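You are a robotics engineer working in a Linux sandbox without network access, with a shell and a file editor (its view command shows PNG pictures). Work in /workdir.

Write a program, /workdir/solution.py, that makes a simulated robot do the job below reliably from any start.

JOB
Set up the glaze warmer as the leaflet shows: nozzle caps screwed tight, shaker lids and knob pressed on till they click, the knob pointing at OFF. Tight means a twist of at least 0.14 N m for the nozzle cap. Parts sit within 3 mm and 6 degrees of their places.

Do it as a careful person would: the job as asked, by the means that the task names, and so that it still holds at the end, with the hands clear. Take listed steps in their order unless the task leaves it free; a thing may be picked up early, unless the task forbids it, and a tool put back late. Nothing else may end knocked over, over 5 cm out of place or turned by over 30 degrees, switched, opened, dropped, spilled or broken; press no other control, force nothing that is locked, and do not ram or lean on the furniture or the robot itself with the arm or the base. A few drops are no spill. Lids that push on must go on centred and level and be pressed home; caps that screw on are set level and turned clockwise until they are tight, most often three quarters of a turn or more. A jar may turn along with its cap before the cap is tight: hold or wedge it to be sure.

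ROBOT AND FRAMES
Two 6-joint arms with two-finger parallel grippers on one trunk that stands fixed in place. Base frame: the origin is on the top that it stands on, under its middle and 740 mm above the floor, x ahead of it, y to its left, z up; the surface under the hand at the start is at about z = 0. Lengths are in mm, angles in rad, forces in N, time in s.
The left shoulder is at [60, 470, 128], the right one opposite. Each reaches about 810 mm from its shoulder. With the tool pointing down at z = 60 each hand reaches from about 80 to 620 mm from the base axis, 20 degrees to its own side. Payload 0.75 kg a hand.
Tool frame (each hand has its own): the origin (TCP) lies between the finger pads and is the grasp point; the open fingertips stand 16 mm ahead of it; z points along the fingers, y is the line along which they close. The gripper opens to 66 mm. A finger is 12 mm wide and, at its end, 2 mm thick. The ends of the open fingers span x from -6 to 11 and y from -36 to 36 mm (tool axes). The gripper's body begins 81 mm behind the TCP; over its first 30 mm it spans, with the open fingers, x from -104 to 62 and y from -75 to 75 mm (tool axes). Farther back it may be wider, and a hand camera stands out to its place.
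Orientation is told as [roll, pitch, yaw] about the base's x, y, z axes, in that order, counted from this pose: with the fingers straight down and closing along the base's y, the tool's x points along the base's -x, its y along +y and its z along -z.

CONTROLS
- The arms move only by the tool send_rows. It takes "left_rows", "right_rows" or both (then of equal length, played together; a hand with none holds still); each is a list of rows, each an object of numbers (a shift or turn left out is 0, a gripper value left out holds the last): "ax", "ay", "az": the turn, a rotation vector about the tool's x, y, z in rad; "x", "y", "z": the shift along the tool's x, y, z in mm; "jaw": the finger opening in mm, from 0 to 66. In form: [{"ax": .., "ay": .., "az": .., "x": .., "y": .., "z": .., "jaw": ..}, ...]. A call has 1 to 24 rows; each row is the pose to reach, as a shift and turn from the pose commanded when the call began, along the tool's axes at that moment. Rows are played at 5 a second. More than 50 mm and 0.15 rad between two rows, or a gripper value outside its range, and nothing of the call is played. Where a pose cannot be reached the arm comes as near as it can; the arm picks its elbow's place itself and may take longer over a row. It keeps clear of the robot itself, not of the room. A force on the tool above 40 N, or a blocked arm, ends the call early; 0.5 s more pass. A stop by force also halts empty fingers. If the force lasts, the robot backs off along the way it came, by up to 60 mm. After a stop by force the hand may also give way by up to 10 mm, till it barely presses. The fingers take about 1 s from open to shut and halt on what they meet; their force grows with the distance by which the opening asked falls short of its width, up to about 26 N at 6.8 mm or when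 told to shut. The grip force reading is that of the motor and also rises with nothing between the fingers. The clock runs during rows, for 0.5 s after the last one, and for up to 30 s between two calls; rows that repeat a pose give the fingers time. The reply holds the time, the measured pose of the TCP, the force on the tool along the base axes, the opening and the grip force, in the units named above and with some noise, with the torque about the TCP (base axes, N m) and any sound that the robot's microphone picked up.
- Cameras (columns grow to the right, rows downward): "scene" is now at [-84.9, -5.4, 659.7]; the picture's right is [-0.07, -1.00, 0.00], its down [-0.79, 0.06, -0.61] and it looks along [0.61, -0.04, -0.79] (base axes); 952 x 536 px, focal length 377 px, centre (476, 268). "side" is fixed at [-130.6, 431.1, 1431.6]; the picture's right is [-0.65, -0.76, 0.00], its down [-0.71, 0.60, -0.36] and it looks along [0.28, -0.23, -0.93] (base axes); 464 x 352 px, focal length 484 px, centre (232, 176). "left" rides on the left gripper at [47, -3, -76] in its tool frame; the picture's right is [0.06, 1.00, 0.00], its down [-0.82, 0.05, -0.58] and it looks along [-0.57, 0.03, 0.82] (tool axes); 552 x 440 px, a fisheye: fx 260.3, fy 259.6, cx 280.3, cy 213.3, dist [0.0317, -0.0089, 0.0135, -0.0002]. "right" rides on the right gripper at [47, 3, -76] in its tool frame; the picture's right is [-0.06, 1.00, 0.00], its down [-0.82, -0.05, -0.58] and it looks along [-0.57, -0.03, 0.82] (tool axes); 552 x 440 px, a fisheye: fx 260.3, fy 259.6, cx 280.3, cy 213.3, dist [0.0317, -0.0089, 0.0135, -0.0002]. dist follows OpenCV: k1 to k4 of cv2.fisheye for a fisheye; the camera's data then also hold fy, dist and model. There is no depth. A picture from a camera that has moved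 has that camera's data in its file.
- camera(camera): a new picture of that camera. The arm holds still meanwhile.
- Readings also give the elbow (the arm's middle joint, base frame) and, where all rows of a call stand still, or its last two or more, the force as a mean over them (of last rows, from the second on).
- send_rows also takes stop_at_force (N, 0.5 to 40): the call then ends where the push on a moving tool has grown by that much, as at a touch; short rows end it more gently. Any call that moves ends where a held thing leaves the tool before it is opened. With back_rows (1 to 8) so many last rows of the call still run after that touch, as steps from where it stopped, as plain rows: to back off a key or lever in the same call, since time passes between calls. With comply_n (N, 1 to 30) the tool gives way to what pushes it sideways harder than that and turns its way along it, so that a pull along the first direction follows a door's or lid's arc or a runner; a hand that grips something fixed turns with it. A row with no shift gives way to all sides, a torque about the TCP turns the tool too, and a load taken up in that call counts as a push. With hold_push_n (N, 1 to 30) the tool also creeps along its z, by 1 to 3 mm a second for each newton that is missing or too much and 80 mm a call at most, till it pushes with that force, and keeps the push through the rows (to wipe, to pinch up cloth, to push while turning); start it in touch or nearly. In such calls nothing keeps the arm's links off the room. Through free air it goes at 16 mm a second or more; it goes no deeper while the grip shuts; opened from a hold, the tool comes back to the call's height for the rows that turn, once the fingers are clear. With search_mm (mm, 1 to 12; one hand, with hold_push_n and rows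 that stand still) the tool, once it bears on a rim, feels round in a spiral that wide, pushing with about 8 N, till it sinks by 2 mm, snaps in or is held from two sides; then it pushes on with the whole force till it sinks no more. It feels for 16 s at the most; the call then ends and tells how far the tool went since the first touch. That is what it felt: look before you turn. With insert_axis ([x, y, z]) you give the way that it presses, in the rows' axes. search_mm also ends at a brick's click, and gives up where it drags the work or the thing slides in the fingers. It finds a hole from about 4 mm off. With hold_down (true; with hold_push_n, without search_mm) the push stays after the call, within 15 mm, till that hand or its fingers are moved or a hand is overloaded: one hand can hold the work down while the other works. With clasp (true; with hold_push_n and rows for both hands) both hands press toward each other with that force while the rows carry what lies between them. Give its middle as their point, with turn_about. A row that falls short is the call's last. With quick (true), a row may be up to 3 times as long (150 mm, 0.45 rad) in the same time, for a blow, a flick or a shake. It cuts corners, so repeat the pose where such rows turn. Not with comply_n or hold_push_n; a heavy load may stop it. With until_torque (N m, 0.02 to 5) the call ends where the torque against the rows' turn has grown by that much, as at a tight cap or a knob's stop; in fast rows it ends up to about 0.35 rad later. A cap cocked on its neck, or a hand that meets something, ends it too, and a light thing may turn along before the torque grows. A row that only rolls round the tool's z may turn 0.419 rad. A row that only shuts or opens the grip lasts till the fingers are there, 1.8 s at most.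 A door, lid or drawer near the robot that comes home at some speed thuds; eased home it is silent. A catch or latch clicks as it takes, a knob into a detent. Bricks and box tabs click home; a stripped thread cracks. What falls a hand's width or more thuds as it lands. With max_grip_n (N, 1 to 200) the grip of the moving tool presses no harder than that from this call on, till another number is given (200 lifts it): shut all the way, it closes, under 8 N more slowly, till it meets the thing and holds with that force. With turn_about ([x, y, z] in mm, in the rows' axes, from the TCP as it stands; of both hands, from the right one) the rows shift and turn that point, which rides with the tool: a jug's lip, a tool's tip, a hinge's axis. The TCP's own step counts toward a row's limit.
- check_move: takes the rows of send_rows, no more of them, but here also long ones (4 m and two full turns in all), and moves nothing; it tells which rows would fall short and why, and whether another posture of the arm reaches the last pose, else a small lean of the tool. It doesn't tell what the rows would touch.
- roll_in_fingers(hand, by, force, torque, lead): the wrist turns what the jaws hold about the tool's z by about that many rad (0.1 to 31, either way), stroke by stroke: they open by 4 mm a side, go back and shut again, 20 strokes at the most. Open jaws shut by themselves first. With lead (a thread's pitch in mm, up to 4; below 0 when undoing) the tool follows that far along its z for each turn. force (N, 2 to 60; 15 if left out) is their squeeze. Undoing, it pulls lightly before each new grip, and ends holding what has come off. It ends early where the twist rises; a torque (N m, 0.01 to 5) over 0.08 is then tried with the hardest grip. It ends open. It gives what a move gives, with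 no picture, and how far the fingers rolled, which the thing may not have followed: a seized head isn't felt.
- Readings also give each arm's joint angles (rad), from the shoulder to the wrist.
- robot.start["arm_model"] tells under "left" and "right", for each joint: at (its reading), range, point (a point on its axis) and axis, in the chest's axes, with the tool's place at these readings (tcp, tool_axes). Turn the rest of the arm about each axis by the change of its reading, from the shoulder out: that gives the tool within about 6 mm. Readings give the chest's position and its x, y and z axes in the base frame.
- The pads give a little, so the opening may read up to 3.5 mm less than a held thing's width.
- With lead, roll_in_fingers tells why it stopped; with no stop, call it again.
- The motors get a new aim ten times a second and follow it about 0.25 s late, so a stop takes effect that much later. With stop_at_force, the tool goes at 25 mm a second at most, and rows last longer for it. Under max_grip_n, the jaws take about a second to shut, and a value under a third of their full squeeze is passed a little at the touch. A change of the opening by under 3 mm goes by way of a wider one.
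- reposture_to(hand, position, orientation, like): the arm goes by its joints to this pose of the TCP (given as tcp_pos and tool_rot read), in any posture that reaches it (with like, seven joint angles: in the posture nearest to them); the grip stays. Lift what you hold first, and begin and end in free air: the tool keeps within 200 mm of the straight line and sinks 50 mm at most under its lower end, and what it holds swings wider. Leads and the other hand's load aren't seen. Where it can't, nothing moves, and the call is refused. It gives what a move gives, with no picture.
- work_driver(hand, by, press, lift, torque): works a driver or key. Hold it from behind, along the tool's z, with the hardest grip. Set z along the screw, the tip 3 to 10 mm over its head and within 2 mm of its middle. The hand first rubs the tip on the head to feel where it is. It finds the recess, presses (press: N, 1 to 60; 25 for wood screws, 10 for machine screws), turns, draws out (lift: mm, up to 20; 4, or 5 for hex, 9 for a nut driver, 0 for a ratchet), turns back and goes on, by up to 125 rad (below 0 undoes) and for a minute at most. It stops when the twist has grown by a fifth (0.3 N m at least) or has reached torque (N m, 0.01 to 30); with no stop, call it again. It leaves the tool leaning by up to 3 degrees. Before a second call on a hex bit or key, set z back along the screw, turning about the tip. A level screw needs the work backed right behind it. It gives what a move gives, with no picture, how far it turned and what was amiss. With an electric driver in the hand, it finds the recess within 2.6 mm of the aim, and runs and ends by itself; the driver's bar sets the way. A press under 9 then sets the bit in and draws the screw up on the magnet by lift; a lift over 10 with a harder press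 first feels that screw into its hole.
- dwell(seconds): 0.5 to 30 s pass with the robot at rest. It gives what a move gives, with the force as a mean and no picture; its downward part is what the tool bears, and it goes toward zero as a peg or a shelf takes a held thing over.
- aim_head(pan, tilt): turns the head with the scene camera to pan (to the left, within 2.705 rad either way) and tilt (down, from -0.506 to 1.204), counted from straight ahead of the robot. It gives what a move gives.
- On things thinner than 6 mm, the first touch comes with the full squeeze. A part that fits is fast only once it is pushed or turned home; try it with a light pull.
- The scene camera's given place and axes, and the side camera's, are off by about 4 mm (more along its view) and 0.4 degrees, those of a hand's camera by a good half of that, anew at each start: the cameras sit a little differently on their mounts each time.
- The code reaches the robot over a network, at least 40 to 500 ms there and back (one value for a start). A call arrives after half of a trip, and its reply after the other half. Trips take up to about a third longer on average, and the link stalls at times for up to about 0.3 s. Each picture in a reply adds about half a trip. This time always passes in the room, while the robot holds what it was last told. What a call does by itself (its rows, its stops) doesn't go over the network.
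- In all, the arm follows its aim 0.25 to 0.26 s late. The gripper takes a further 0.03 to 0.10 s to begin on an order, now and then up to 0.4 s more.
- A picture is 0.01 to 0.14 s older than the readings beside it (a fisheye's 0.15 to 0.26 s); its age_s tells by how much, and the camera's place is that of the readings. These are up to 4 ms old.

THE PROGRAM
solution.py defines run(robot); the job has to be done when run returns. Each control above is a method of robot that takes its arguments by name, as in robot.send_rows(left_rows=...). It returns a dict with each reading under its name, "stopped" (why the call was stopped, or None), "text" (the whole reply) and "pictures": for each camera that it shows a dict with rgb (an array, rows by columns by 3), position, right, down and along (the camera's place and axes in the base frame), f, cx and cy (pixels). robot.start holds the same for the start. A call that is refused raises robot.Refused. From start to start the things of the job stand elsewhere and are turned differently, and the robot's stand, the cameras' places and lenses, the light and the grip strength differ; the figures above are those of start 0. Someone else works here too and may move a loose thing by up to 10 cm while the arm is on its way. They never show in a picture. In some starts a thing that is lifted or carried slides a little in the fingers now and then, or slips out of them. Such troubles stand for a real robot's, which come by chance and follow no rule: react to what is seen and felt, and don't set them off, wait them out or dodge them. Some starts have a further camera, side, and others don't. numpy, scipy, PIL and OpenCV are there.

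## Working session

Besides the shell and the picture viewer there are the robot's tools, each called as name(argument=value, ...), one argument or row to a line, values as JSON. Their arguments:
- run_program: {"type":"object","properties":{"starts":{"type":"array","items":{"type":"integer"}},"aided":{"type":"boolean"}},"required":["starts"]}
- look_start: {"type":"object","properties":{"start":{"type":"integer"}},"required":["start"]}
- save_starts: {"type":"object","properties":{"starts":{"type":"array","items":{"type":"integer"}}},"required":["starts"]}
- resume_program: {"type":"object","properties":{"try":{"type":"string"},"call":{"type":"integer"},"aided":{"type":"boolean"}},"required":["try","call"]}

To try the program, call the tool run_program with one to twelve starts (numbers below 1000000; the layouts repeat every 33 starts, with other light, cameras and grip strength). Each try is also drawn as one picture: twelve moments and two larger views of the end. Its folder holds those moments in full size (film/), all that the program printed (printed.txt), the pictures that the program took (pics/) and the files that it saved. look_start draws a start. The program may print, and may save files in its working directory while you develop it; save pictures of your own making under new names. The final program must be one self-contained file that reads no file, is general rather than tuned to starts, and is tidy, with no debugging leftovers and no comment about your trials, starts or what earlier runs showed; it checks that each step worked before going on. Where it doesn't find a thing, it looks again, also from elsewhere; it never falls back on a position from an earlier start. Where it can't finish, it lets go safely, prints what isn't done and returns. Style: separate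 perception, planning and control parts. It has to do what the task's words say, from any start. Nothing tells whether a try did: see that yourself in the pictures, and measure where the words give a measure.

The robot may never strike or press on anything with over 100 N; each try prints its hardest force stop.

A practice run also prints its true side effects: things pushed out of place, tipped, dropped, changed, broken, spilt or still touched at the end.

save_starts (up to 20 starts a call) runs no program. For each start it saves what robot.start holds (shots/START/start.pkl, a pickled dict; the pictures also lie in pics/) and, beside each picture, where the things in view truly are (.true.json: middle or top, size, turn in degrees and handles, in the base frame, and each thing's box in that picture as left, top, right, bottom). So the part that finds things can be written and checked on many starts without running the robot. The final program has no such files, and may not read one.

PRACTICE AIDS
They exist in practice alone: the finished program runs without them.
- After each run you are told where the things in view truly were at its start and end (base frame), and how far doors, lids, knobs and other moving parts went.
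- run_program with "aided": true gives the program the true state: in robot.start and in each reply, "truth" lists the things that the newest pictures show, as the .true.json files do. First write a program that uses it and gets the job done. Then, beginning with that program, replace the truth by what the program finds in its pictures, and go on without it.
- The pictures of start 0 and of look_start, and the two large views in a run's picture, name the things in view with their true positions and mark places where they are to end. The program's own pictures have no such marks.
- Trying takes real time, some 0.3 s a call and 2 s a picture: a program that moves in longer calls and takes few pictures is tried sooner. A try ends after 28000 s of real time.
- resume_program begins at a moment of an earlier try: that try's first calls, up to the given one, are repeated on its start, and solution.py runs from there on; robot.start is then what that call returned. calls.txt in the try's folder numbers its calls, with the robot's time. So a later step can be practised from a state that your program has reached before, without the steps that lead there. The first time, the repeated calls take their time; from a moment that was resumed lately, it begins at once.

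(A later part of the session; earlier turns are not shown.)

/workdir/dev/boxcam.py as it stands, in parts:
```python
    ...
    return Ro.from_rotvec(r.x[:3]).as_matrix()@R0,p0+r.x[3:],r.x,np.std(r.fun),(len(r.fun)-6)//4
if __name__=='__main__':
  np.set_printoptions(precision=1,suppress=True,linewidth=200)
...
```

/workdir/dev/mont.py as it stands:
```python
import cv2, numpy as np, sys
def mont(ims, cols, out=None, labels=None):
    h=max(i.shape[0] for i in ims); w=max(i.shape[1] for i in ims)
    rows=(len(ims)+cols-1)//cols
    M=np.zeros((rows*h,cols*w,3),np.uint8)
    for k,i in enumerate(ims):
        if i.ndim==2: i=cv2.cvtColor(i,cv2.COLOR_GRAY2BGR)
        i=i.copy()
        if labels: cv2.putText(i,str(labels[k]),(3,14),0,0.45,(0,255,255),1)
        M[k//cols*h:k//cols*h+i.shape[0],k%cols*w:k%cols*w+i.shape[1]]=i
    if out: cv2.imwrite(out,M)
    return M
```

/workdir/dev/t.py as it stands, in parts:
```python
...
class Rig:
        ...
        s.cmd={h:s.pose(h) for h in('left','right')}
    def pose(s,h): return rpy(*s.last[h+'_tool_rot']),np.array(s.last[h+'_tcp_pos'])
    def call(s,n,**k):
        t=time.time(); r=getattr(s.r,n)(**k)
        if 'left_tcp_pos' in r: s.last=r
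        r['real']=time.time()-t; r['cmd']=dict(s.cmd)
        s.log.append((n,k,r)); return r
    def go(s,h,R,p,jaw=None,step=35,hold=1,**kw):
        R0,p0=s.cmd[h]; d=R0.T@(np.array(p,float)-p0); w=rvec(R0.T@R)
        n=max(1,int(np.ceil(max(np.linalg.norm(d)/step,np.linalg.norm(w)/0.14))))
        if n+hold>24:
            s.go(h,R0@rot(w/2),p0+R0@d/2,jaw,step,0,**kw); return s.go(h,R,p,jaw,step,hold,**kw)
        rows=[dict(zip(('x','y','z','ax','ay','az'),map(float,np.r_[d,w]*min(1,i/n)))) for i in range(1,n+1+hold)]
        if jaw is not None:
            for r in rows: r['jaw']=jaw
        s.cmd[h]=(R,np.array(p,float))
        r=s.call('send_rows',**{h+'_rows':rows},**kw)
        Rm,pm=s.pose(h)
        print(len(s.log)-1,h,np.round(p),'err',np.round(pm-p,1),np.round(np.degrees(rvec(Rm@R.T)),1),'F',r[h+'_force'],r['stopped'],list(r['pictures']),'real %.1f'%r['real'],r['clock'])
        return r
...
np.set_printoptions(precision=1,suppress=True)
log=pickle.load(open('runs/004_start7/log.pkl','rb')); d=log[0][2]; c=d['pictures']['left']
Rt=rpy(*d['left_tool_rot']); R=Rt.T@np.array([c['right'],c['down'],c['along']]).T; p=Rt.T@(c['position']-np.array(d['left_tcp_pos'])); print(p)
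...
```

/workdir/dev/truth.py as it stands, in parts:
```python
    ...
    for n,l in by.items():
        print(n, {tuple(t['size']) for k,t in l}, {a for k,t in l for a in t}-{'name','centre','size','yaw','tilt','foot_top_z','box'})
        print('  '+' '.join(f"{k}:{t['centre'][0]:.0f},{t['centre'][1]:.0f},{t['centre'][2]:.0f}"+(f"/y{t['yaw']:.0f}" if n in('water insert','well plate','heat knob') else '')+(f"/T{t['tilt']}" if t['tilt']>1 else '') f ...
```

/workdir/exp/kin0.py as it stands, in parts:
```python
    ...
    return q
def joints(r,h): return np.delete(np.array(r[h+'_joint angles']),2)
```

View /workdir/v/a.png

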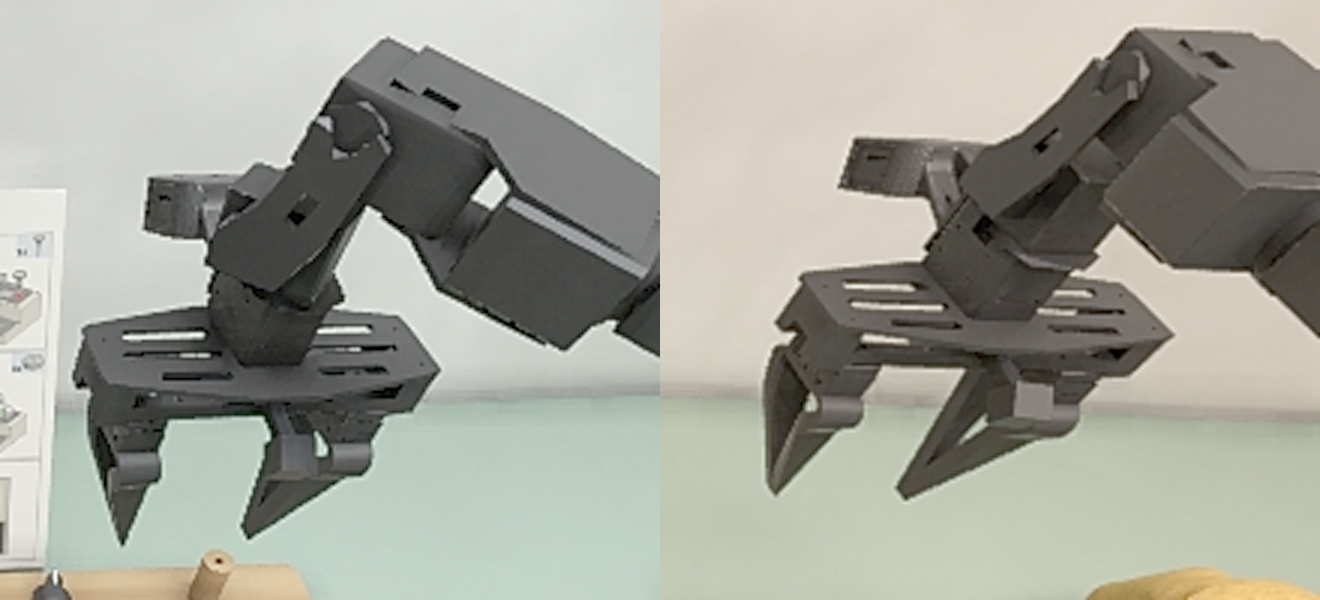

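```bash
cd /workdir; cat > src/a_geometry.py <<'E'
"""Sets up the glaze warmer as its leaflet shows.

Lengths are in mm, angles in rad.  A pose is a 4 x 4 matrix.  A twist is a turn (rotation vector)
about a pose's own origin followed by a shift, both along the axes of the outer frame.

The file has five parts: geometry, models of the things, perception, planning and control, and
the job that ties them together.
"""
import itertools
from dataclasses import dataclass, field

import cv2
import numpy as np
from scipy import ndimage
from scipy.spatial import ConvexHull

# ======================================================================================
# Geometry
# ======================================================================================

X, Y, Z = np.eye(3)
DEG = np.pi / 180


def turn(vector):
    """The rotation matrix of a rotation vector."""
    return cv2.Rodrigues(np.asarray(vector, float))[0]


def turn_vector(matrix):
    """The rotation vector of a rotation matrix."""
    sine = np.array([matrix[2, 1] - matrix[1, 2], matrix[0, 2] - matrix[2, 0], matrix[1, 0] - matrix[0, 1]]) / 2
    if np.trace(matrix) > 2.9999:
        return sine
    return cv2.Rodrigues(np.ascontiguousarray(matrix))[0].ravel()


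def pose(rotation=None, position=(0, 0, 0)):
    result = np.eye(4)
    if rotation is not None:
        result[:3, :3] = rotation
    result[:3, 3] = position
    return result


def inverse(frame):
    return pose(frame[:3, :3].T, -frame[:3, :3].T @ frame[:3, 3])


def carry(frame, points):
    """Points given in a frame, expressed in the outer frame."""
    return np.asarray(points) @ frame[:3, :3].T + frame[:3, 3]


def shifted(frame, shift):
    return pose(frame[:3, :3], frame[:3, 3] + shift)


def turned_about(frame, vector, point):
    rotation = turn(vector)
    return pose(rotation, point - rotation @ point) @ frame


def twisted(frame, twist):
    return pose(turn(twist[:3]) @ frame[:3, :3], frame[:3, 3] + twist[3:])


def twist_between(start, end):
    return np.r_[turn_vector(end[:3, :3] @ start[:3, :3].T), end[:3, 3] - start[:3, 3]]


def length(vectors):
    return np.linalg.norm(vectors, axis=-1)


def unit(vectors):
    vectors = np.asarray(vectors, float)
    return vectors / np.maximum(length(vectors), 1e-12)[..., None]


def cross(a, b):
    return np.stack([a[..., 1] * b[..., 2] - a[..., 2] * b[..., 1],
                     a[..., 2] * b[..., 0] - a[..., 0] * b[..., 2],
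                     a[..., 0] * b[..., 1] - a[..., 1] * b[..., 0]], axis=-1)


def swing(start, end):
    """The shortest rotation vector that takes one direction to another."""
    axis = cross(start, end)
    return unit(axis) * np.arctan2(length(axis), start @ end)


def wrapped(angle, period=2 * np.pi):
    return (angle + period / 2) % period - period / 2


def tilt_of(frame):
    return float(np.arccos(np.clip(frame[2, 2], -1, 1)))


def heading(vector):
    return float(np.arctan2(vector[1], vector[0]))


def lever(arm):
    """Maps a twist about one point to the same motion as a twist about the point `arm` further on."""
    result = np.eye(6)
    result[3:, :3] = cross(np.eye(3), np.asarray(arm, float)).T
    return result


def spread(turns, shifts):
    """The covariance of a twist with these standard deviations."""
    return np.diag(np.r_[np.broadcast_to(turns, 3), np.broadcast_to(shifts, 3)] ** 2.0)


def lattice(*axes):
    return np.stack(np.meshgrid(*axes, indexing="ij"), axis=-1).reshape(-1, len(axes)).astype(float)


class Solid:
    """A surface of flat convex faces, with sample points along its edges."""

    def __init__(self, faces, materials, pitch=3.0):
        faces = np.asarray(faces, float)
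        normals = cross(faces[:, 2] - faces[:, 0], faces[:, 3] - faces[:, 1])
        real = length(normals) > 1e-6
        self.faces, self.normals = faces[real], unit(normals[real])
        self.materials = np.broadcast_to(materials, len(faces))[real]
        self.corners = np.unique(self.faces.reshape(-1, 3).round(3), axis=0)
        self.centre = (self.corners.min(0) + self.corners.max(0)) / 2
        self.radius = length(self.corners - self.centre).max()
        self._sample_edges(pitch)

    def _sample_edges(self, pitch):
        neighbours = {}
        for index, face in enumerate((self.faces.round(3) + 0.0).tolist()):
            for a, b in zip(face, face[1:] + face[:1]):
                if a != b:
                    neighbours.setdefault(tuple(sorted((tuple(a), tuple(b)))), []).append(index)
        rows = []
        for (a, b), pair in neighbours.items():
            first, second = self.normals[pair[0]], self.normals[pair[-1]]
            drawn = len(pair) == 1 or first @ second < 0.6 or self.materials[pair[0]] != self.materials[pair[-1]]
            if drawn or first @ second < 0.9999:
                span = np.subtract(b, a)
                count = int(np.ceil(length(span) / pitch))
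                rows += [[*(a + span * (k + 0.5) / count), *(span / count), *first, *second, drawn]
                         for k in range(count)]
        rows = np.array(rows)
        self.points, self.spans = rows[:, 0:3], rows[:, 3:6]
        self.sides, self.drawn = rows[:, 6:12].reshape(-1, 2, 3), rows[:, 12] > 0

    def outline(self, eye):
        """Middles and spans of the edge pieces that show as lines from `eye`, hidden or not."""
        facing = np.einsum("nij,nj->ni", self.sides, eye - self.points) > 0
        shown = (facing[:, 0] != facing[:, 1]) | (facing[:, 0] & self.drawn)
        return self.points[shown], self.spans[shown]

    def cast(self, eye, rays, depth, material):
        """Lowers `depth` and sets `material` for the unit rays from `eye` that meet this solid first."""
        middle = self.centre - eye
        reach = middle @ middle - self.radius ** 2
        near = np.flatnonzero(rays @ middle > np.sqrt(reach)) if reach > 0 else np.arange(len(rays))
        if not len(near):
            return
        height = np.einsum("ij,ij->i", self.faces[:, 0] - eye, self.normals)
        front = np.flatnonzero(height < -1e-6)
        faces = self.faces[front] - eye
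        walls = unit(cross(faces, np.roll(faces, -1, axis=1))).astype(np.float32)
        bundle = rays[near].astype(np.float32)
        inside = bundle @ walls[:, 0].T <= 1e-6
        for side in (1, 2, 3):
            inside &= bundle @ walls[:, side].T <= 1e-6
        ray, face = np.divmod(np.flatnonzero(inside), max(len(front), 1))
        ray, face = near[ray], front[face]
        distance = height[face] / np.minimum(np.einsum("ij,ij->i", rays[ray], self.normals[face]), -1e-9)
        order = np.argsort(-distance)
        order = order[distance[order] < depth[ray[order]]]
        depth[ray[order]] = distance[order]
        material[ray[order]] = self.materials[face[order]]


def lathe(profile, at=(0, 0, 0), steps=7, pitch=3.0):
    """A solid round the z axis.  A profile row is (radius, z, material of the band that follows),
    and may add the half lengths of straight sides along x and y, which make a rounded rectangle."""
    angles = (np.arange(4)[:, None] + np.linspace(0, 1, steps + 1)).ravel() * np.pi / 2
    circle = np.c_[np.cos(angles), np.sin(angles)]
    quadrant = np.repeat([[1, 1], [-1, 1], [-1, -1], [1, -1]], steps + 1, axis=0)
    rings = np.array([np.c_[row[0] * circle + quadrant * (row[3:] or (0, 0)), np.full(len(angles), row[1])]
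                      for row in profile]) + at
    ahead = np.roll(rings, -1, axis=1)
    faces = np.stack([rings[:-1], ahead[:-1], ahead[1:], rings[1:]], axis=2)
    return Solid(faces.reshape(-1, 4, 3), np.repeat([row[2] for row in profile[:-1]], len(angles)), pitch)


def blocks(boxes, material, pitch=3.0):
    """A solid made by adding (1) and cutting (0) boxes in turn: (fill, x0, x1, y0, y1, z0, z1)."""
    boxes = np.array(boxes, float).round(3)
    cuts = [np.unique(boxes[:, 1 + 2 * axis:3 + 2 * axis]) for axis in range(3)]
    full = np.zeros([len(c) + 1 for c in cuts], int)
    for box in boxes:
        full[tuple(slice(*(np.searchsorted(c, box[1 + 2 * k:3 + 2 * k]) + 1)) for k, c in enumerate(cuts))] = box[0]
    faces = []
    for axis in range(3):
        u, v = (axis + 1) % 3, (axis + 2) % 3
        change = np.diff(full, axis=axis)
        for cell in np.argwhere(change):
            face = np.full((4, 3), cuts[axis][cell[axis]])
            face[:, u] = cuts[u][cell[u] - np.array([1, 0, 0, 1])]
            face[:, v] = cuts[v][cell[v] - np.array([1, 1, 0, 0])]
            faces.append(face if change[tuple(cell)] < 0 else face[::-1])
    return Solid(faces, material, pitch)


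def hull(points, material, pitch=3.0):
    """The convex solid round some points."""
    shell = ConvexHull(points)
    faces = shell.points[shell.simplices[:, [0, 1, 2, 2]]]
    inward = np.einsum("ij,ij->i", cross(faces[:, 1] - faces[:, 0], faces[:, 2] - faces[:, 0]),
                       shell.equations[:, :3]) < 0
    faces[inward] = faces[inward, ::-1]
    return Solid(faces, material, pitch)


def patch(x0, x1, y0, y1, z, material, pitch=3.0):
    """A painted rectangle that faces up."""
    return Solid([[(x0, y0, z), (x1, y0, z), (x1, y1, z), (x0, y1, z)]], material, pitch)


@dataclass(eq=False)
class Body:
    """Solids at a pose that is known up to the covariance `doubt` of a twist."""
    solids: list
    pose: np.ndarray
    doubt: np.ndarray = field(default_factory=lambda: spread(1e-4, 1e-2))

    def outline(self, eye):
        local = carry(inverse(self.pose), eye)
        points, spans = zip(*(solid.outline(local) for solid in self.solids))
        return carry(self.pose, np.vstack(points)), np.vstack(spans) @ self.pose[:3, :3].T


def cast(bodies, eye, rays):
    """How far unit rays from `eye` get, and which material they meet (-1 for none)."""
    depth, material = np.full(len(rays), np.inf), np.full(len(rays), -1)
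    for body in bodies:
        local_eye, local_rays = carry(inverse(body.pose), eye), rays @ body.pose[:3, :3]
        for solid in body.solids:
            solid.cast(local_eye, local_rays, depth, material)
    return depth, material

E
cat > src/c_picture.py <<'E'

# ======================================================================================
# Perception: pictures, and fitting poses to their edges
# ======================================================================================

def sample(image, pixels):
    """The image's values at pixel positions of shape (n, m, 2), interpolated."""
    return cv2.remap(image, pixels.astype(np.float32), None, cv2.INTER_LINEAR, borderMode=cv2.BORDER_REPLICATE)


class Picture:
    """One camera picture with its lens and the camera's pose (x right, y down, z along the view)."""

    def __init__(self, data):
        self.rgb = np.asarray(data["rgb"])
        self.size = np.array(self.rgb.shape[1::-1])
        self.focal = np.array([data["f"], data.get("fy", data["f"])])
        self.lens = np.array(data["dist"]) if data.get("model") == "fisheye" else None
        self.middle = np.array([data["cx"], data["cy"]]) - (0.5 if self.lens is None else 0)
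        u, _, v = np.linalg.svd(np.array([data["right"], data["down"], data["along"]]).T)
        self.pose = pose(u @ v, data["position"])
        self.doubt = spread(0.5 * DEG, 5)
        self.valid = np.ones(self.rgb.shape[:2], bool)
        if self.lens is not None:
            rows, columns = np.indices(self.valid.shape)
            self.valid = np.hypot(columns - self.middle[0], rows - self.middle[1]) < FISHEYE_CIRCLE
        red, green, blue = np.log(self.rgb.astype(np.float32) + 20).transpose(2, 0, 1)
        self.tones = np.dstack([(red + green + blue) / 3, 2 * (red - green), 1.5 * ((red + green) / 2 - blue)])

    @property
    def eye(self):
        return self.pose[:3, 3]

    def _bend(self, angle):
        square = angle * angle
        k1, k2, k3, k4 = self.lens
        return angle * (1 + square * (k1 + square * (k2 + square * (k3 + square * k4))))

    def project(self, points):
        local = (points - self.eye) @ self.pose[:3, :3]
        if self.lens is None:
            scale = 1 / np.maximum(local[..., 2], 1e-3)
        else:
            radius = np.maximum(np.hypot(local[..., 0], local[..., 1]), 1e-9)
            scale = self._bend(np.arctan2(radius, local[..., 2])) / radius
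        return local[..., :2] * scale[..., None] * self.focal + self.middle

    def rays(self, pixels):
        flat = (pixels - self.middle) / self.focal
        radius = np.maximum(length(flat), 1e-9)
        if self.lens is None:
            angle = np.arctan(radius)
        else:
            angle = target = np.minimum(radius, 1.6)
            for _ in range(7):
                angle = angle * target / self._bend(angle)
        local = np.concatenate([flat * (np.sin(angle) / radius)[..., None], np.cos(angle)[..., None]], axis=-1)
        return local @ self.pose[:3, :3].T

    def shows(self, pixels):
        """Whether these pixels lie in the usable part of the picture."""
        index = np.clip(np.rint(pixels), 0, self.size - 1).astype(int)
        return np.all((pixels > 2) & (pixels < self.size - 3), axis=-1) & self.valid[index[..., 1], index[..., 0]]

    def scale_at(self, point):
        """Pixels per mm at a point."""
        offset = point - self.eye
        return self.focal[0] / max(length(offset) if self.lens is not None else offset @ self.pose[:3, 2], 1)


class Contour:
    """The lines that a body draws in a picture, and the picture's edges beside them."""
    STEP = 0.5

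    def __init__(self, picture, body, others=(), limit=260):
        self.picture, self.body = picture, body
        points, spans = body.outline(picture.eye)
        pixels = picture.project(points)
        extent = length(picture.project(points + 0.1 * spans) - pixels) * 10
        keep = np.flatnonzero(picture.shows(pixels) & (extent > 0.05))
        total = extent[keep].sum()
        if len(keep) > limit:
            keep = keep[np.unique(np.searchsorted(np.cumsum(extent[keep]), (np.arange(limit) + 0.5) * total / limit))]
            extent = np.maximum(extent, total / limit)
        sight = points[keep] - picture.eye
        depth, _ = cast([body] + [other for other in others if other is not body], picture.eye, unit(sight))
        keep = keep[depth > length(sight) - 1.5]
        self.points = carry(inverse(body.pose), points[keep])
        self.tangents = unit(spans[keep]) @ body.pose[:3, :3]
        self.extent = extent[keep]

    def __len__(self):
        return len(self.points)

    def trace(self):
        """Pixel positions and unit normals of the contour's pieces at the present poses."""
        pixels = self.picture.project(carry(self.body.pose, self.points))
        along = unit(self.picture.project(carry(self.body.pose, self.points + 0.1 * self.tangents)) - pixels)
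        return pixels, along[:, ::-1] * [1, -1]

    def scan(self, reach):
        """Finds the edges within `reach` pixels across each piece: their offsets and strengths (0 to 1)."""
        self.pixels, self.normals = self.trace()
        steps = np.arange(-reach - 1.5, reach + 1.6, self.STEP)
        across = self.pixels[:, None] + steps[:, None] * self.normals[:, None]
        along = (self.normals[:, ::-1] * [1, -1])[:, None]
        tones = sum(sample(self.picture.tones, across + shift * along) for shift in (-1.2, 0, 1.2)) / 3
        slope = length(tones[:, 4:] + tones[:, 3:-1] - tones[:, 1:-3] - tones[:, :-4]) / 3
        before, here, after = slope[:, :-2], slope[:, 1:-1], slope[:, 2:]
        peak = (here > before) & (here >= after) & self.picture.shows(across[:, 3:-3])
        self.offsets = steps[3:-3] + peak * self.STEP * (after - before) / np.maximum(4 * here - 2 * (before + after), 1e-6)
        self.strengths = peak * here ** 2 / (here ** 2 + EDGE_SLOPE ** 2)

    def match(self, blur):
        """For each piece, the way to its likeliest edge (pixels), the weight of that match, and how
        the piece moves across the picture per mm."""
        points = carry(self.body.pose, self.points)
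        pixels = self.picture.project(points[:, None] + np.r_[[[0, 0, 0]], 0.05 * np.eye(3)])
        moved = np.einsum("nij,nj->ni", pixels - self.pixels[:, None], self.normals)
        gaps = self.offsets - moved[:, :1]
        odds = self.strengths ** 2 * np.exp(-0.5 * (gaps / blur) ** 2)
        total = odds.sum(1) + 1e-9
        return points, (odds * gaps).sum(1) / total, total / (total + 0.1), (moved[:, 1:] - moved[:, :1]) / 0.05

    def support(self, blur=0.9):
        """The share of the contour that lies on edges of the picture."""
        if not len(self):
            return 0.0
        self.scan(2.5)
        return float(np.average((self.strengths * np.exp(-0.5 * (self.offsets / blur) ** 2)).max(1), weights=self.extent))


def fit(pairs, free, scenery, blurs, ties=()):
    """Moves the `free` pictures and bodies so that the contours of the (picture, body) `pairs` come to
    lie on edges.  Their poses and doubts are the prior and are replaced by the result.  `blurs` are
    the match widths in pixels, coarse to fine.  A tie is (body, function) where the function gives
    the gradient and the value, in standard deviations, of a quantity that should be zero."""
    slots = {id(item): slice(6 * k, 6 * k + 6) for k, item in enumerate(free)}
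    priors = [(item, item.pose, np.linalg.inv(item.doubt)) for item in free]
    for blur in blurs:
        contours = [Contour(picture, body, scenery, 700 if len(body.solids) > 5 else 220) for picture, body in pairs]
        contours = [contour for contour in contours if len(contour) > 3]
        for contour in contours:
            contour.scan(np.ceil(2.5 * blur + 1))
        for _ in range(4):
            matrix, pull = np.zeros((6 * len(free),) * 2), np.zeros(6 * len(free))
            for item, mean, information in priors:
                slot = slots[id(item)]
                matrix[slot, slot] += information
                pull[slot] -= information @ twist_between(mean, item.pose)
            for item, function in ties:
                gradient, value = function(item)
                slot = slots[id(item)]
                matrix[slot, slot] += np.outer(gradient, gradient)
                pull[slot] -= gradient * value
            for contour in contours:
                points, gaps, weights, rates = contour.match(blur)
                rows = np.zeros((len(points), len(pull)))
                for item, sign in ((contour.body, 1), (contour.picture, -1)):
                    if id(item) in slots:
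                        rows[:, slots[id(item)]] = sign * np.c_[cross(points - item.pose[:3, 3], rates), rates]
                weights = weights * np.minimum(contour.extent / 8, 1) / (0.3 + 0.25 * blur) ** 2
                matrix += rows.T @ (rows * weights[:, None])
                pull += rows.T @ (gaps * weights)
            step = np.linalg.solve(matrix, pull)
            for item in free:
                item.pose = twisted(item.pose, step[slots[id(item)]])
    covariance = np.linalg.inv(matrix)
    for item in free:
        item.doubt = covariance[slots[id(item)], slots[id(item)]]

E
cat > dev/pshapes.py <<'E'
FISHEYE_CIRCLE=276; EDGE_SLOPE=0.06
(TABLE,WOOD,CREAM,WHITE,STEEL,BLACK,BROWN,PINK,GREEN,RED,YELLOW,BLUE,PAN)=range(13)
P0=dict(
 station=dict(hx=93,hy=136,deck=40,step=-5,top=83,cx0=5,cx1=84,cy=114,floor=20,rx=-54,ry=39,rp=60,ri=22,ro=25.5,rz=47,dx0=-88,dx1=-13,dy0=-127,dy1=-58,kx=-48,ky=-92,kr=8,kz=42,sr=3,sz=52,bx=47,by=0,bhx=155,bhy=420,px=167,py=-330,pr=12,pz=55),
 insert=dict(hx=111.5,hy=38,h=66,tab=16,H=86,wall=2,ledge=6,lz=56,fl=2),
 plate=dict(hx=107.5,hy=33.5,t=4,H=22,w0=-76,wp=60,wh=23,fin=2,fy=18,hole=91,hr=3.5),
 bottle=dict(h=21,r=7,z1=80,z2=93,z3=102,r3=14.5,rn=13,H=118,ri=10.5),
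 shaker=dict(r=20,z1=44,z2=50,rn=19,H=60,ri=16.5),
 cap=dict(r=16.3,h=17,rt=15.3,rn=5.5,r2=2,H=42,ri=13.5),
 lid=dict(r=21.5,h=12,r2=19,h2=15,H=16),
 thermo=dict(rs=2.5,z1=42,r1=7,z2=65,r2=16.5,H=77),
 knob=dict(r=16,h=6,w=6.5,x0=-14.5,x1=10,x2=19,H=21,l0=4,l1=17.5,lw=1.5))
def build(n,p,col=None):
    p=type('P',(),p)
    if n=='station':
        return [blocks([(1,-p.hx,p.hx,-p.hy,p.hy,12,p.deck),(1,p.step,p.hx,-p.hy,p.hy,12,p.top),(0,p.cx0,p.cx1,-p.cy,p.cy,p.floor,p.top)],CREAM,4),
          *[lathe([(p.ro,p.deck,c),(p.ro,p.rz,c),(p.ri,p.rz,c),(p.ri,p.deck,c)],(p.rx,p.ry+k*p.rp,0)) for k,c in((1,RED),(0,YELLOW),(-1,BLUE))],
          patch(p.dx0,p.dx1,p.dy0,p.dy1,p.deck+.3,BLACK),
          lathe([(p.kr,p.deck,STEEL),(p.kr,p.kz,STEEL),(p.sr,p.kz,STEEL),(p.sr,p.sz,STEEL),(0,p.sz,STEEL)],(p.kx,p.ky,0),4),
          lathe([(10,0,WOOD,p.bhx-10,p.bhy-10),(10,12,WOOD,p.bhx-10,p.bhy-10),(0,12,WOOD)],(p.bx,p.by,0),3,7.3),
          lathe([(p.pr,12,WOOD),(p.pr,p.pz,WOOD),(3.5,p.pz,BLACK),(0,p.pz,BLACK)],(p.px,p.py,0),5)]
    if n=='insert':
        a,b=p.hx-p.wall,p.hy-p.wall
        return [blocks([(1,-p.hx,p.hx,-p.hy,p.hy,0,p.h),(1,-p.tab,p.tab,-p.hy,p.hy,0,p.H),(0,-a,a,-b,b,p.lz,p.H),(0,-a+p.ledge,a-p.ledge,-b,b,p.fl,p.H)],PAN,4.1)]
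    if n=='plate':
        return [blocks([(1,-p.hx,p.hx,-p.hy,p.hy,0,p.t)]+[(0,p.w0+k*p.wp-p.wh,p.w0+k*p.wp+p.wh,-p.wh,p.wh,0,p.t) for k in range(3)]+[(1,p.w0+k*p.wp-p.fin,p.w0+k*p.wp+p.fin,-p.fy,p.fy,0,p.H) for k in (.5,1.5)],BLACK,4.1),
           lathe([(p.hr,p.t+.05,BLACK),(0,p.t+.05,BLACK)],(p.hole,0,0),4)]
    if n=='bottle':
        f=(p.h-p.r,)*2
        return [lathe([(0,0,col),(p.r,0,col,*f),(p.r,p.z1,WHITE,*f),(p.r,p.z2,WHITE,*f),(p.r3,p.z3,WHITE),(p.rn,p.z3+1.5,WHITE),(p.rn,p.H,WHITE),(p.ri,p.H,col),(0,p.H-1,col)],steps=5)]
    if n=='shaker':
        return [lathe([(0,0,col),(p.r,0,col),(p.r,p.z1,WHITE),(p.r,p.z2,WHITE),(p.rn,p.z2+1.5,WHITE),(p.rn,p.H,WHITE),(p.ri,p.H,col),(0,p.H-1,col)])]
    if n=='cap':
        return [lathe([(0,14,WHITE),(p.ri,14,WHITE),(p.ri,0,WHITE),(p.r,0,WHITE),(p.r,p.h,WHITE),(p.rn,p.h+1,WHITE),(p.r2,p.H,WHITE),(0,p.H,WHITE)])]
    if n=='lid':
        return [lathe([(0,0,STEEL),(p.r,0,STEEL),(p.r,p.h,STEEL),(p.r2,p.h2,STEEL),(0,p.H,STEEL)])]
    if n=='thermo':
        return [lathe([(0,0,STEEL),(p.rs,4,STEEL),(p.rs,p.z1,STEEL),(p.r1,p.z1,STEEL),(p.r1,p.z2,STEEL),(p.r2,p.z2,STEEL),(p.r2,p.H,STEEL),(0,p.H,STEEL)],steps=6)]
    if n=='knob':
        return [lathe([(0,0,BLACK),(p.r,0,BLACK),(p.r,p.h,BLACK),(0,p.h,BLACK)]),
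          hull([(x,y,z) for x,y in((p.x0,-p.w),(p.x0,p.w),(p.x1,-p.w),(p.x1,p.w),(p.x2,0)) for z in(p.h,p.H)],BLACK),
          patch(p.l0,p.l1,-p.lw,p.lw,p.H+.2,WHITE)]
KIND={'water insert':('insert',None),'well plate':('plate',None),'chocolate glaze bottle':('bottle',BROWN),'strawberry glaze bottle':('bottle',PINK),'pandan glaze bottle':('bottle',GREEN),
'red sugar shaker':('shaker',RED),'yellow sugar shaker':('shaker',YELLOW),'blue sugar shaker':('shaker',BLUE),'dial thermometer':('thermo',None),'nozzle cap':('cap',None),'shaker lid':('lid',None),'heat knob':('knob',None)}
def finger(s):
    return [hull([(x,s*y,z) for x,y,z in pts],BLACK) for pts in (
      [(9.5,0,16),(0,0,16),(9.5,2,16),(0,2,16),(-21,5,-55),(-21,22,-55),(20,22,-34),(20.5,6,-36)],
      [(x,y,z) for y in(7,24) for x,z in((20,-36),(27,-47),(28,-57),(21,-82),(-17,-82),(-17,-55))])]
def finger_mask(pic,tool,gap,grow=9):
    m=np.zeros(pic.valid.shape,'u1')
    for s in(-1,1):
        for so in finger(s):
            u=pic.project(carry(tool,np.r_[so.corners,so.points]+[0,s*gap/2,0]))
            cv2.fillConvexPoly(m,cv2.convexHull(np.clip(u,-2000,2000).astype('i4')),1)
    m=cv2.dilate(m,cv2.getStructuringElement(cv2.MORPH_ELLIPSE,(2*grow+1,)*2)); m[405:]=1
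    pic.valid&=m==0
def draw(pic,bodies,s=2,crop=None):
    im=cv2.resize(pic.rgb[...,::-1],None,fx=s,fy=s,interpolation=cv2.INTER_CUBIC)
    for b in bodies:
        c=Contour(pic,b,bodies,2000)
        if len(c):
            for u in c.trace()[0]: cv2.circle(im,tuple(np.rint((u+.5)*s*16-8).astype(int)),12,(255,0,255),-1,cv2.LINE_AA,4)
    cs,_=cv2.findContours(cv2.resize(pic.valid.astype('u1'),im.shape[1::-1],interpolation=0),cv2.RETR_LIST,cv2.CHAIN_APPROX_NONE); cv2.drawContours(im,cs,-1,(255,128,0),1)
    return im
E
cat > dev/ba1.py <<'E'
import sys,pickle,glob,time; sys.path.insert(0,'/workdir/dev')
for f in('src/a_geometry.py','dev/pshapes.py','src/c_picture.py'): exec(open('/workdir/'+f).read())
from mont import mont
np.set_printoptions(precision=2,suppress=True,linewidth=200)
def tool_pose(r,h):
    a=r[h+'_tool_rot']; return pose(turn(Z*a[2])@turn(Y*a[1])@turn(X*a[0])@np.diag([-1.,1,-1]),r[h+'_tcp_pos'])
def oriented(pic,blur):
    t=cv2.GaussianBlur(pic.tones,(0,0),0.7); gx=cv2.Sobel(t,-1,1,0)/8; gy=cv2.Sobel(t,-1,0,1)/8
    a,b,c=(gx*gx).sum(2),(gx*gy).sum(2),(gy*gy).sum(2); n=(a+c+EDGE_SLOPE**2)
    return cv2.GaussianBlur(np.dstack([(a-c)/n,2*b/n])*pic.valid[...,None].astype('f4'),(0,0),blur)
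def coarse(pic,bodies,n=1500,keep=4):
    cs=[c for c in (Contour(pic,b,bodies,250 if len(b.solids)>5 else 25) for b in bodies) if len(c)]
    pts=np.vstack([carry(c.body.pose,c.points) for c in cs]); nr=np.vstack([c.trace()[1] for c in cs]); w=np.concatenate([c.extent for c in cs])
    d=np.c_[nr[:,0]**2-nr[:,1]**2,2*nr[:,0]*nr[:,1]]*w[:,None]/w.sum()
    O=oriented(pic,3.); rng=np.random.default_rng(0); L=np.linalg.cholesky(pic.doubt)
    z=rng.normal(size=(n,6))
    for s in (.3,.15,None):
        tw=z@L.T; q=pts-pic.eye-tw[:,None,3:]; q=q-cross(tw[:,None,:3],q)
        sc=(sample(O,pic.project(q+pic.eye))*d).sum((1,2))-.001*(z*z).sum(1)
        o=np.argsort(-sc)
        if s: z=np.repeat(z[o[:n//30]],15,0); z=z+s*rng.normal(size=z.shape)
    return tw[o[0]]
if __name__=='__main__':
  out=[]
  for run in sorted(glob.glob('runs/00[34]*')):
    log=pickle.load(open(run+'/log.pkl','rb')); tr={}
    for n,k,r in log:
        for t in r.get('truth',[]): tr[t['name'],tuple(np.round(np.array(t['centre'])/30))]=t
    tr=list(tr.values()); pl=[t for t in tr if t['name']=='well plate'][0]['centre']
    st=Body(build('station',P0['station']),pose(None,(pl[0]-37,pl[1]-285,0))); st.kind='station'; st.col=None
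    B=[st]
    for t in tr:
        if t['tilt']==0:
            k,c=KIND[t['name']]; R=turn(Z*t['yaw']*DEG)
            if k=='knob': R=R@turn(-Z*np.pi/2)
            b=Body(build(k,P0[k],c),pose(R,np.array([*t['centre'][:2],t['foot_top_z'][0]])-(R[:,0]*1.5 if k=='knob' else 0))); b.kind=k; b.col=c; B.append(b)
    pics=[]
    for i,(n,k,r) in enumerate(log):
        if 'left_tcp_pos' in r: last=r
        for h,d in r['pictures'].items():
            if h=='side' or (h=='scene' and i==0): continue
            p=Picture(d); p.cam=h; p.given=p.pose; p.i=i; t0=time.time()
            if h!='scene':
                p.tool=tool_pose(last,h); p.gap=last[h+'_finger_gap']; p.q=np.delete(last[h+'_joint angles'],2); finger_mask(p,p.tool,p.gap)
                Lv=lever(p.eye-p.tool[:3,3]); p.doubt=Lv@spread(2.5*DEG,5)@Lv.T
                p.pose=twisted(p.pose,coarse(p,B))
            fit([(p,b) for b in B],[p],B,(4,2.5,1.5,1))
            p.sup=Contour(p,st,B).support(); pics.append(p)
    print(run,' '.join(f'{p.cam[0]}{p.sup:.2f}' for p in pics),time.time()-t0)
    out.append((run,B,pics,tr))
  pickle.dump(out,open('dev/ba1.pkl','wb'))
  run,B,pics,tr=out[0]
  mont([draw(pics[i],B,1.5) for i in (0,1,9,10)],2,'v/a.png')
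E
python3 dev/ba1.py
```

```text
runs/003_start0 r0.51 l0.43 s0.69 l0.92 l0.92 l0.92 l0.92 l0.89 l0.53 l0.52 l0.42 l0.63 l0.68 l0.71 l0.43 r0.63 r0.36 r0.88 r0.58 r0.41 r0.61 0.4213378429412842
runs/004_start1 r0.53 l0.50 s0.71 l0.60 r0.41 l0.46 r0.39 l0.49 r0.44 0.35776281356811523
runs/004_start12 r0.72 l0.39 s0.67 l0.35 r0.50 l0.44 r0.41 l0.38 r0.30 0.4319169521331787
runs/004_start13 r0.53 l0.39 s0.68 l0.39 r0.52 l0.38 r0.39 l0.34 r0.50 l0.46 l0.44 l0.44 l0.45 l0.44 l0.43 l0.45 l0.53 l0.55 l0.35 l0.48 l0.46 l0.42 r0.53 r0.51 r0.52 r0.51 r0.51 r0.49 r0.51 r0.59 r0.60 r0.56 r0.56 r0.58 r0.55 0.435701847076416
runs/004_start19 r0.55 l0.46 s0.69 l0.50 r0.40 l0.29 r0.48 l0.41 r0.54 0.38257312774658203
runs/004_start22 r0.60 l0.60 s0.70 l0.39 r0.54 l0.29 r0.36 l0.43 r0.43 0.5065708160400391
runs/004_start28 r0.54 l0.61 s0.65 l0.46 r0.55 l0.36 r0.49 l0.32 r0.41 0.37844038009643555
runs/004_start31 r0.58 l0.60 s0.69 l0.36 r0.54 l0.43 r0.42 l0.56 r0.50 0.42971014976501465
runs/004_start33 r0.58 l0.45 s0.72 l0.31 r0.59 l0.36 r0.41 l0.39 r0.45 l0.50 l0.50 l0.49 l0.46 l0.48 l0.48 l0.48 l0.57 l0.50 l0.46 l0.58 l0.50 l0.54 r0.50 r0.49 r0.51 r0.50 r0.49 r0.49 r0.48 r0.62 r0.54 r0.53 r0.52 r0.62 r0.48 0.5466268062591553
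runs/004_start6 r0.65 l0.49 s0.67 l0.42 r0.36 l0.31 r0.40 l0.46 r0.45 0.49013257026672363
runs/004_start7 r0.48 l0.45 s0.69 l0.41 r0.47 l0.29 r0.34 l0.38 r0.46 l0.43 l0.43 l0.44 l0.42 l0.42 l0.42 l0.45 l0.51 l0.50 l0.30 l0.49 l0.48 l0.46 r0.53 r0.52 r0.53 r0.54 r0.53 r0.49 r0.52 r0.60 r0.53 r0.41 r0.48 r0.61 r0.51 0.5065760612487793
```

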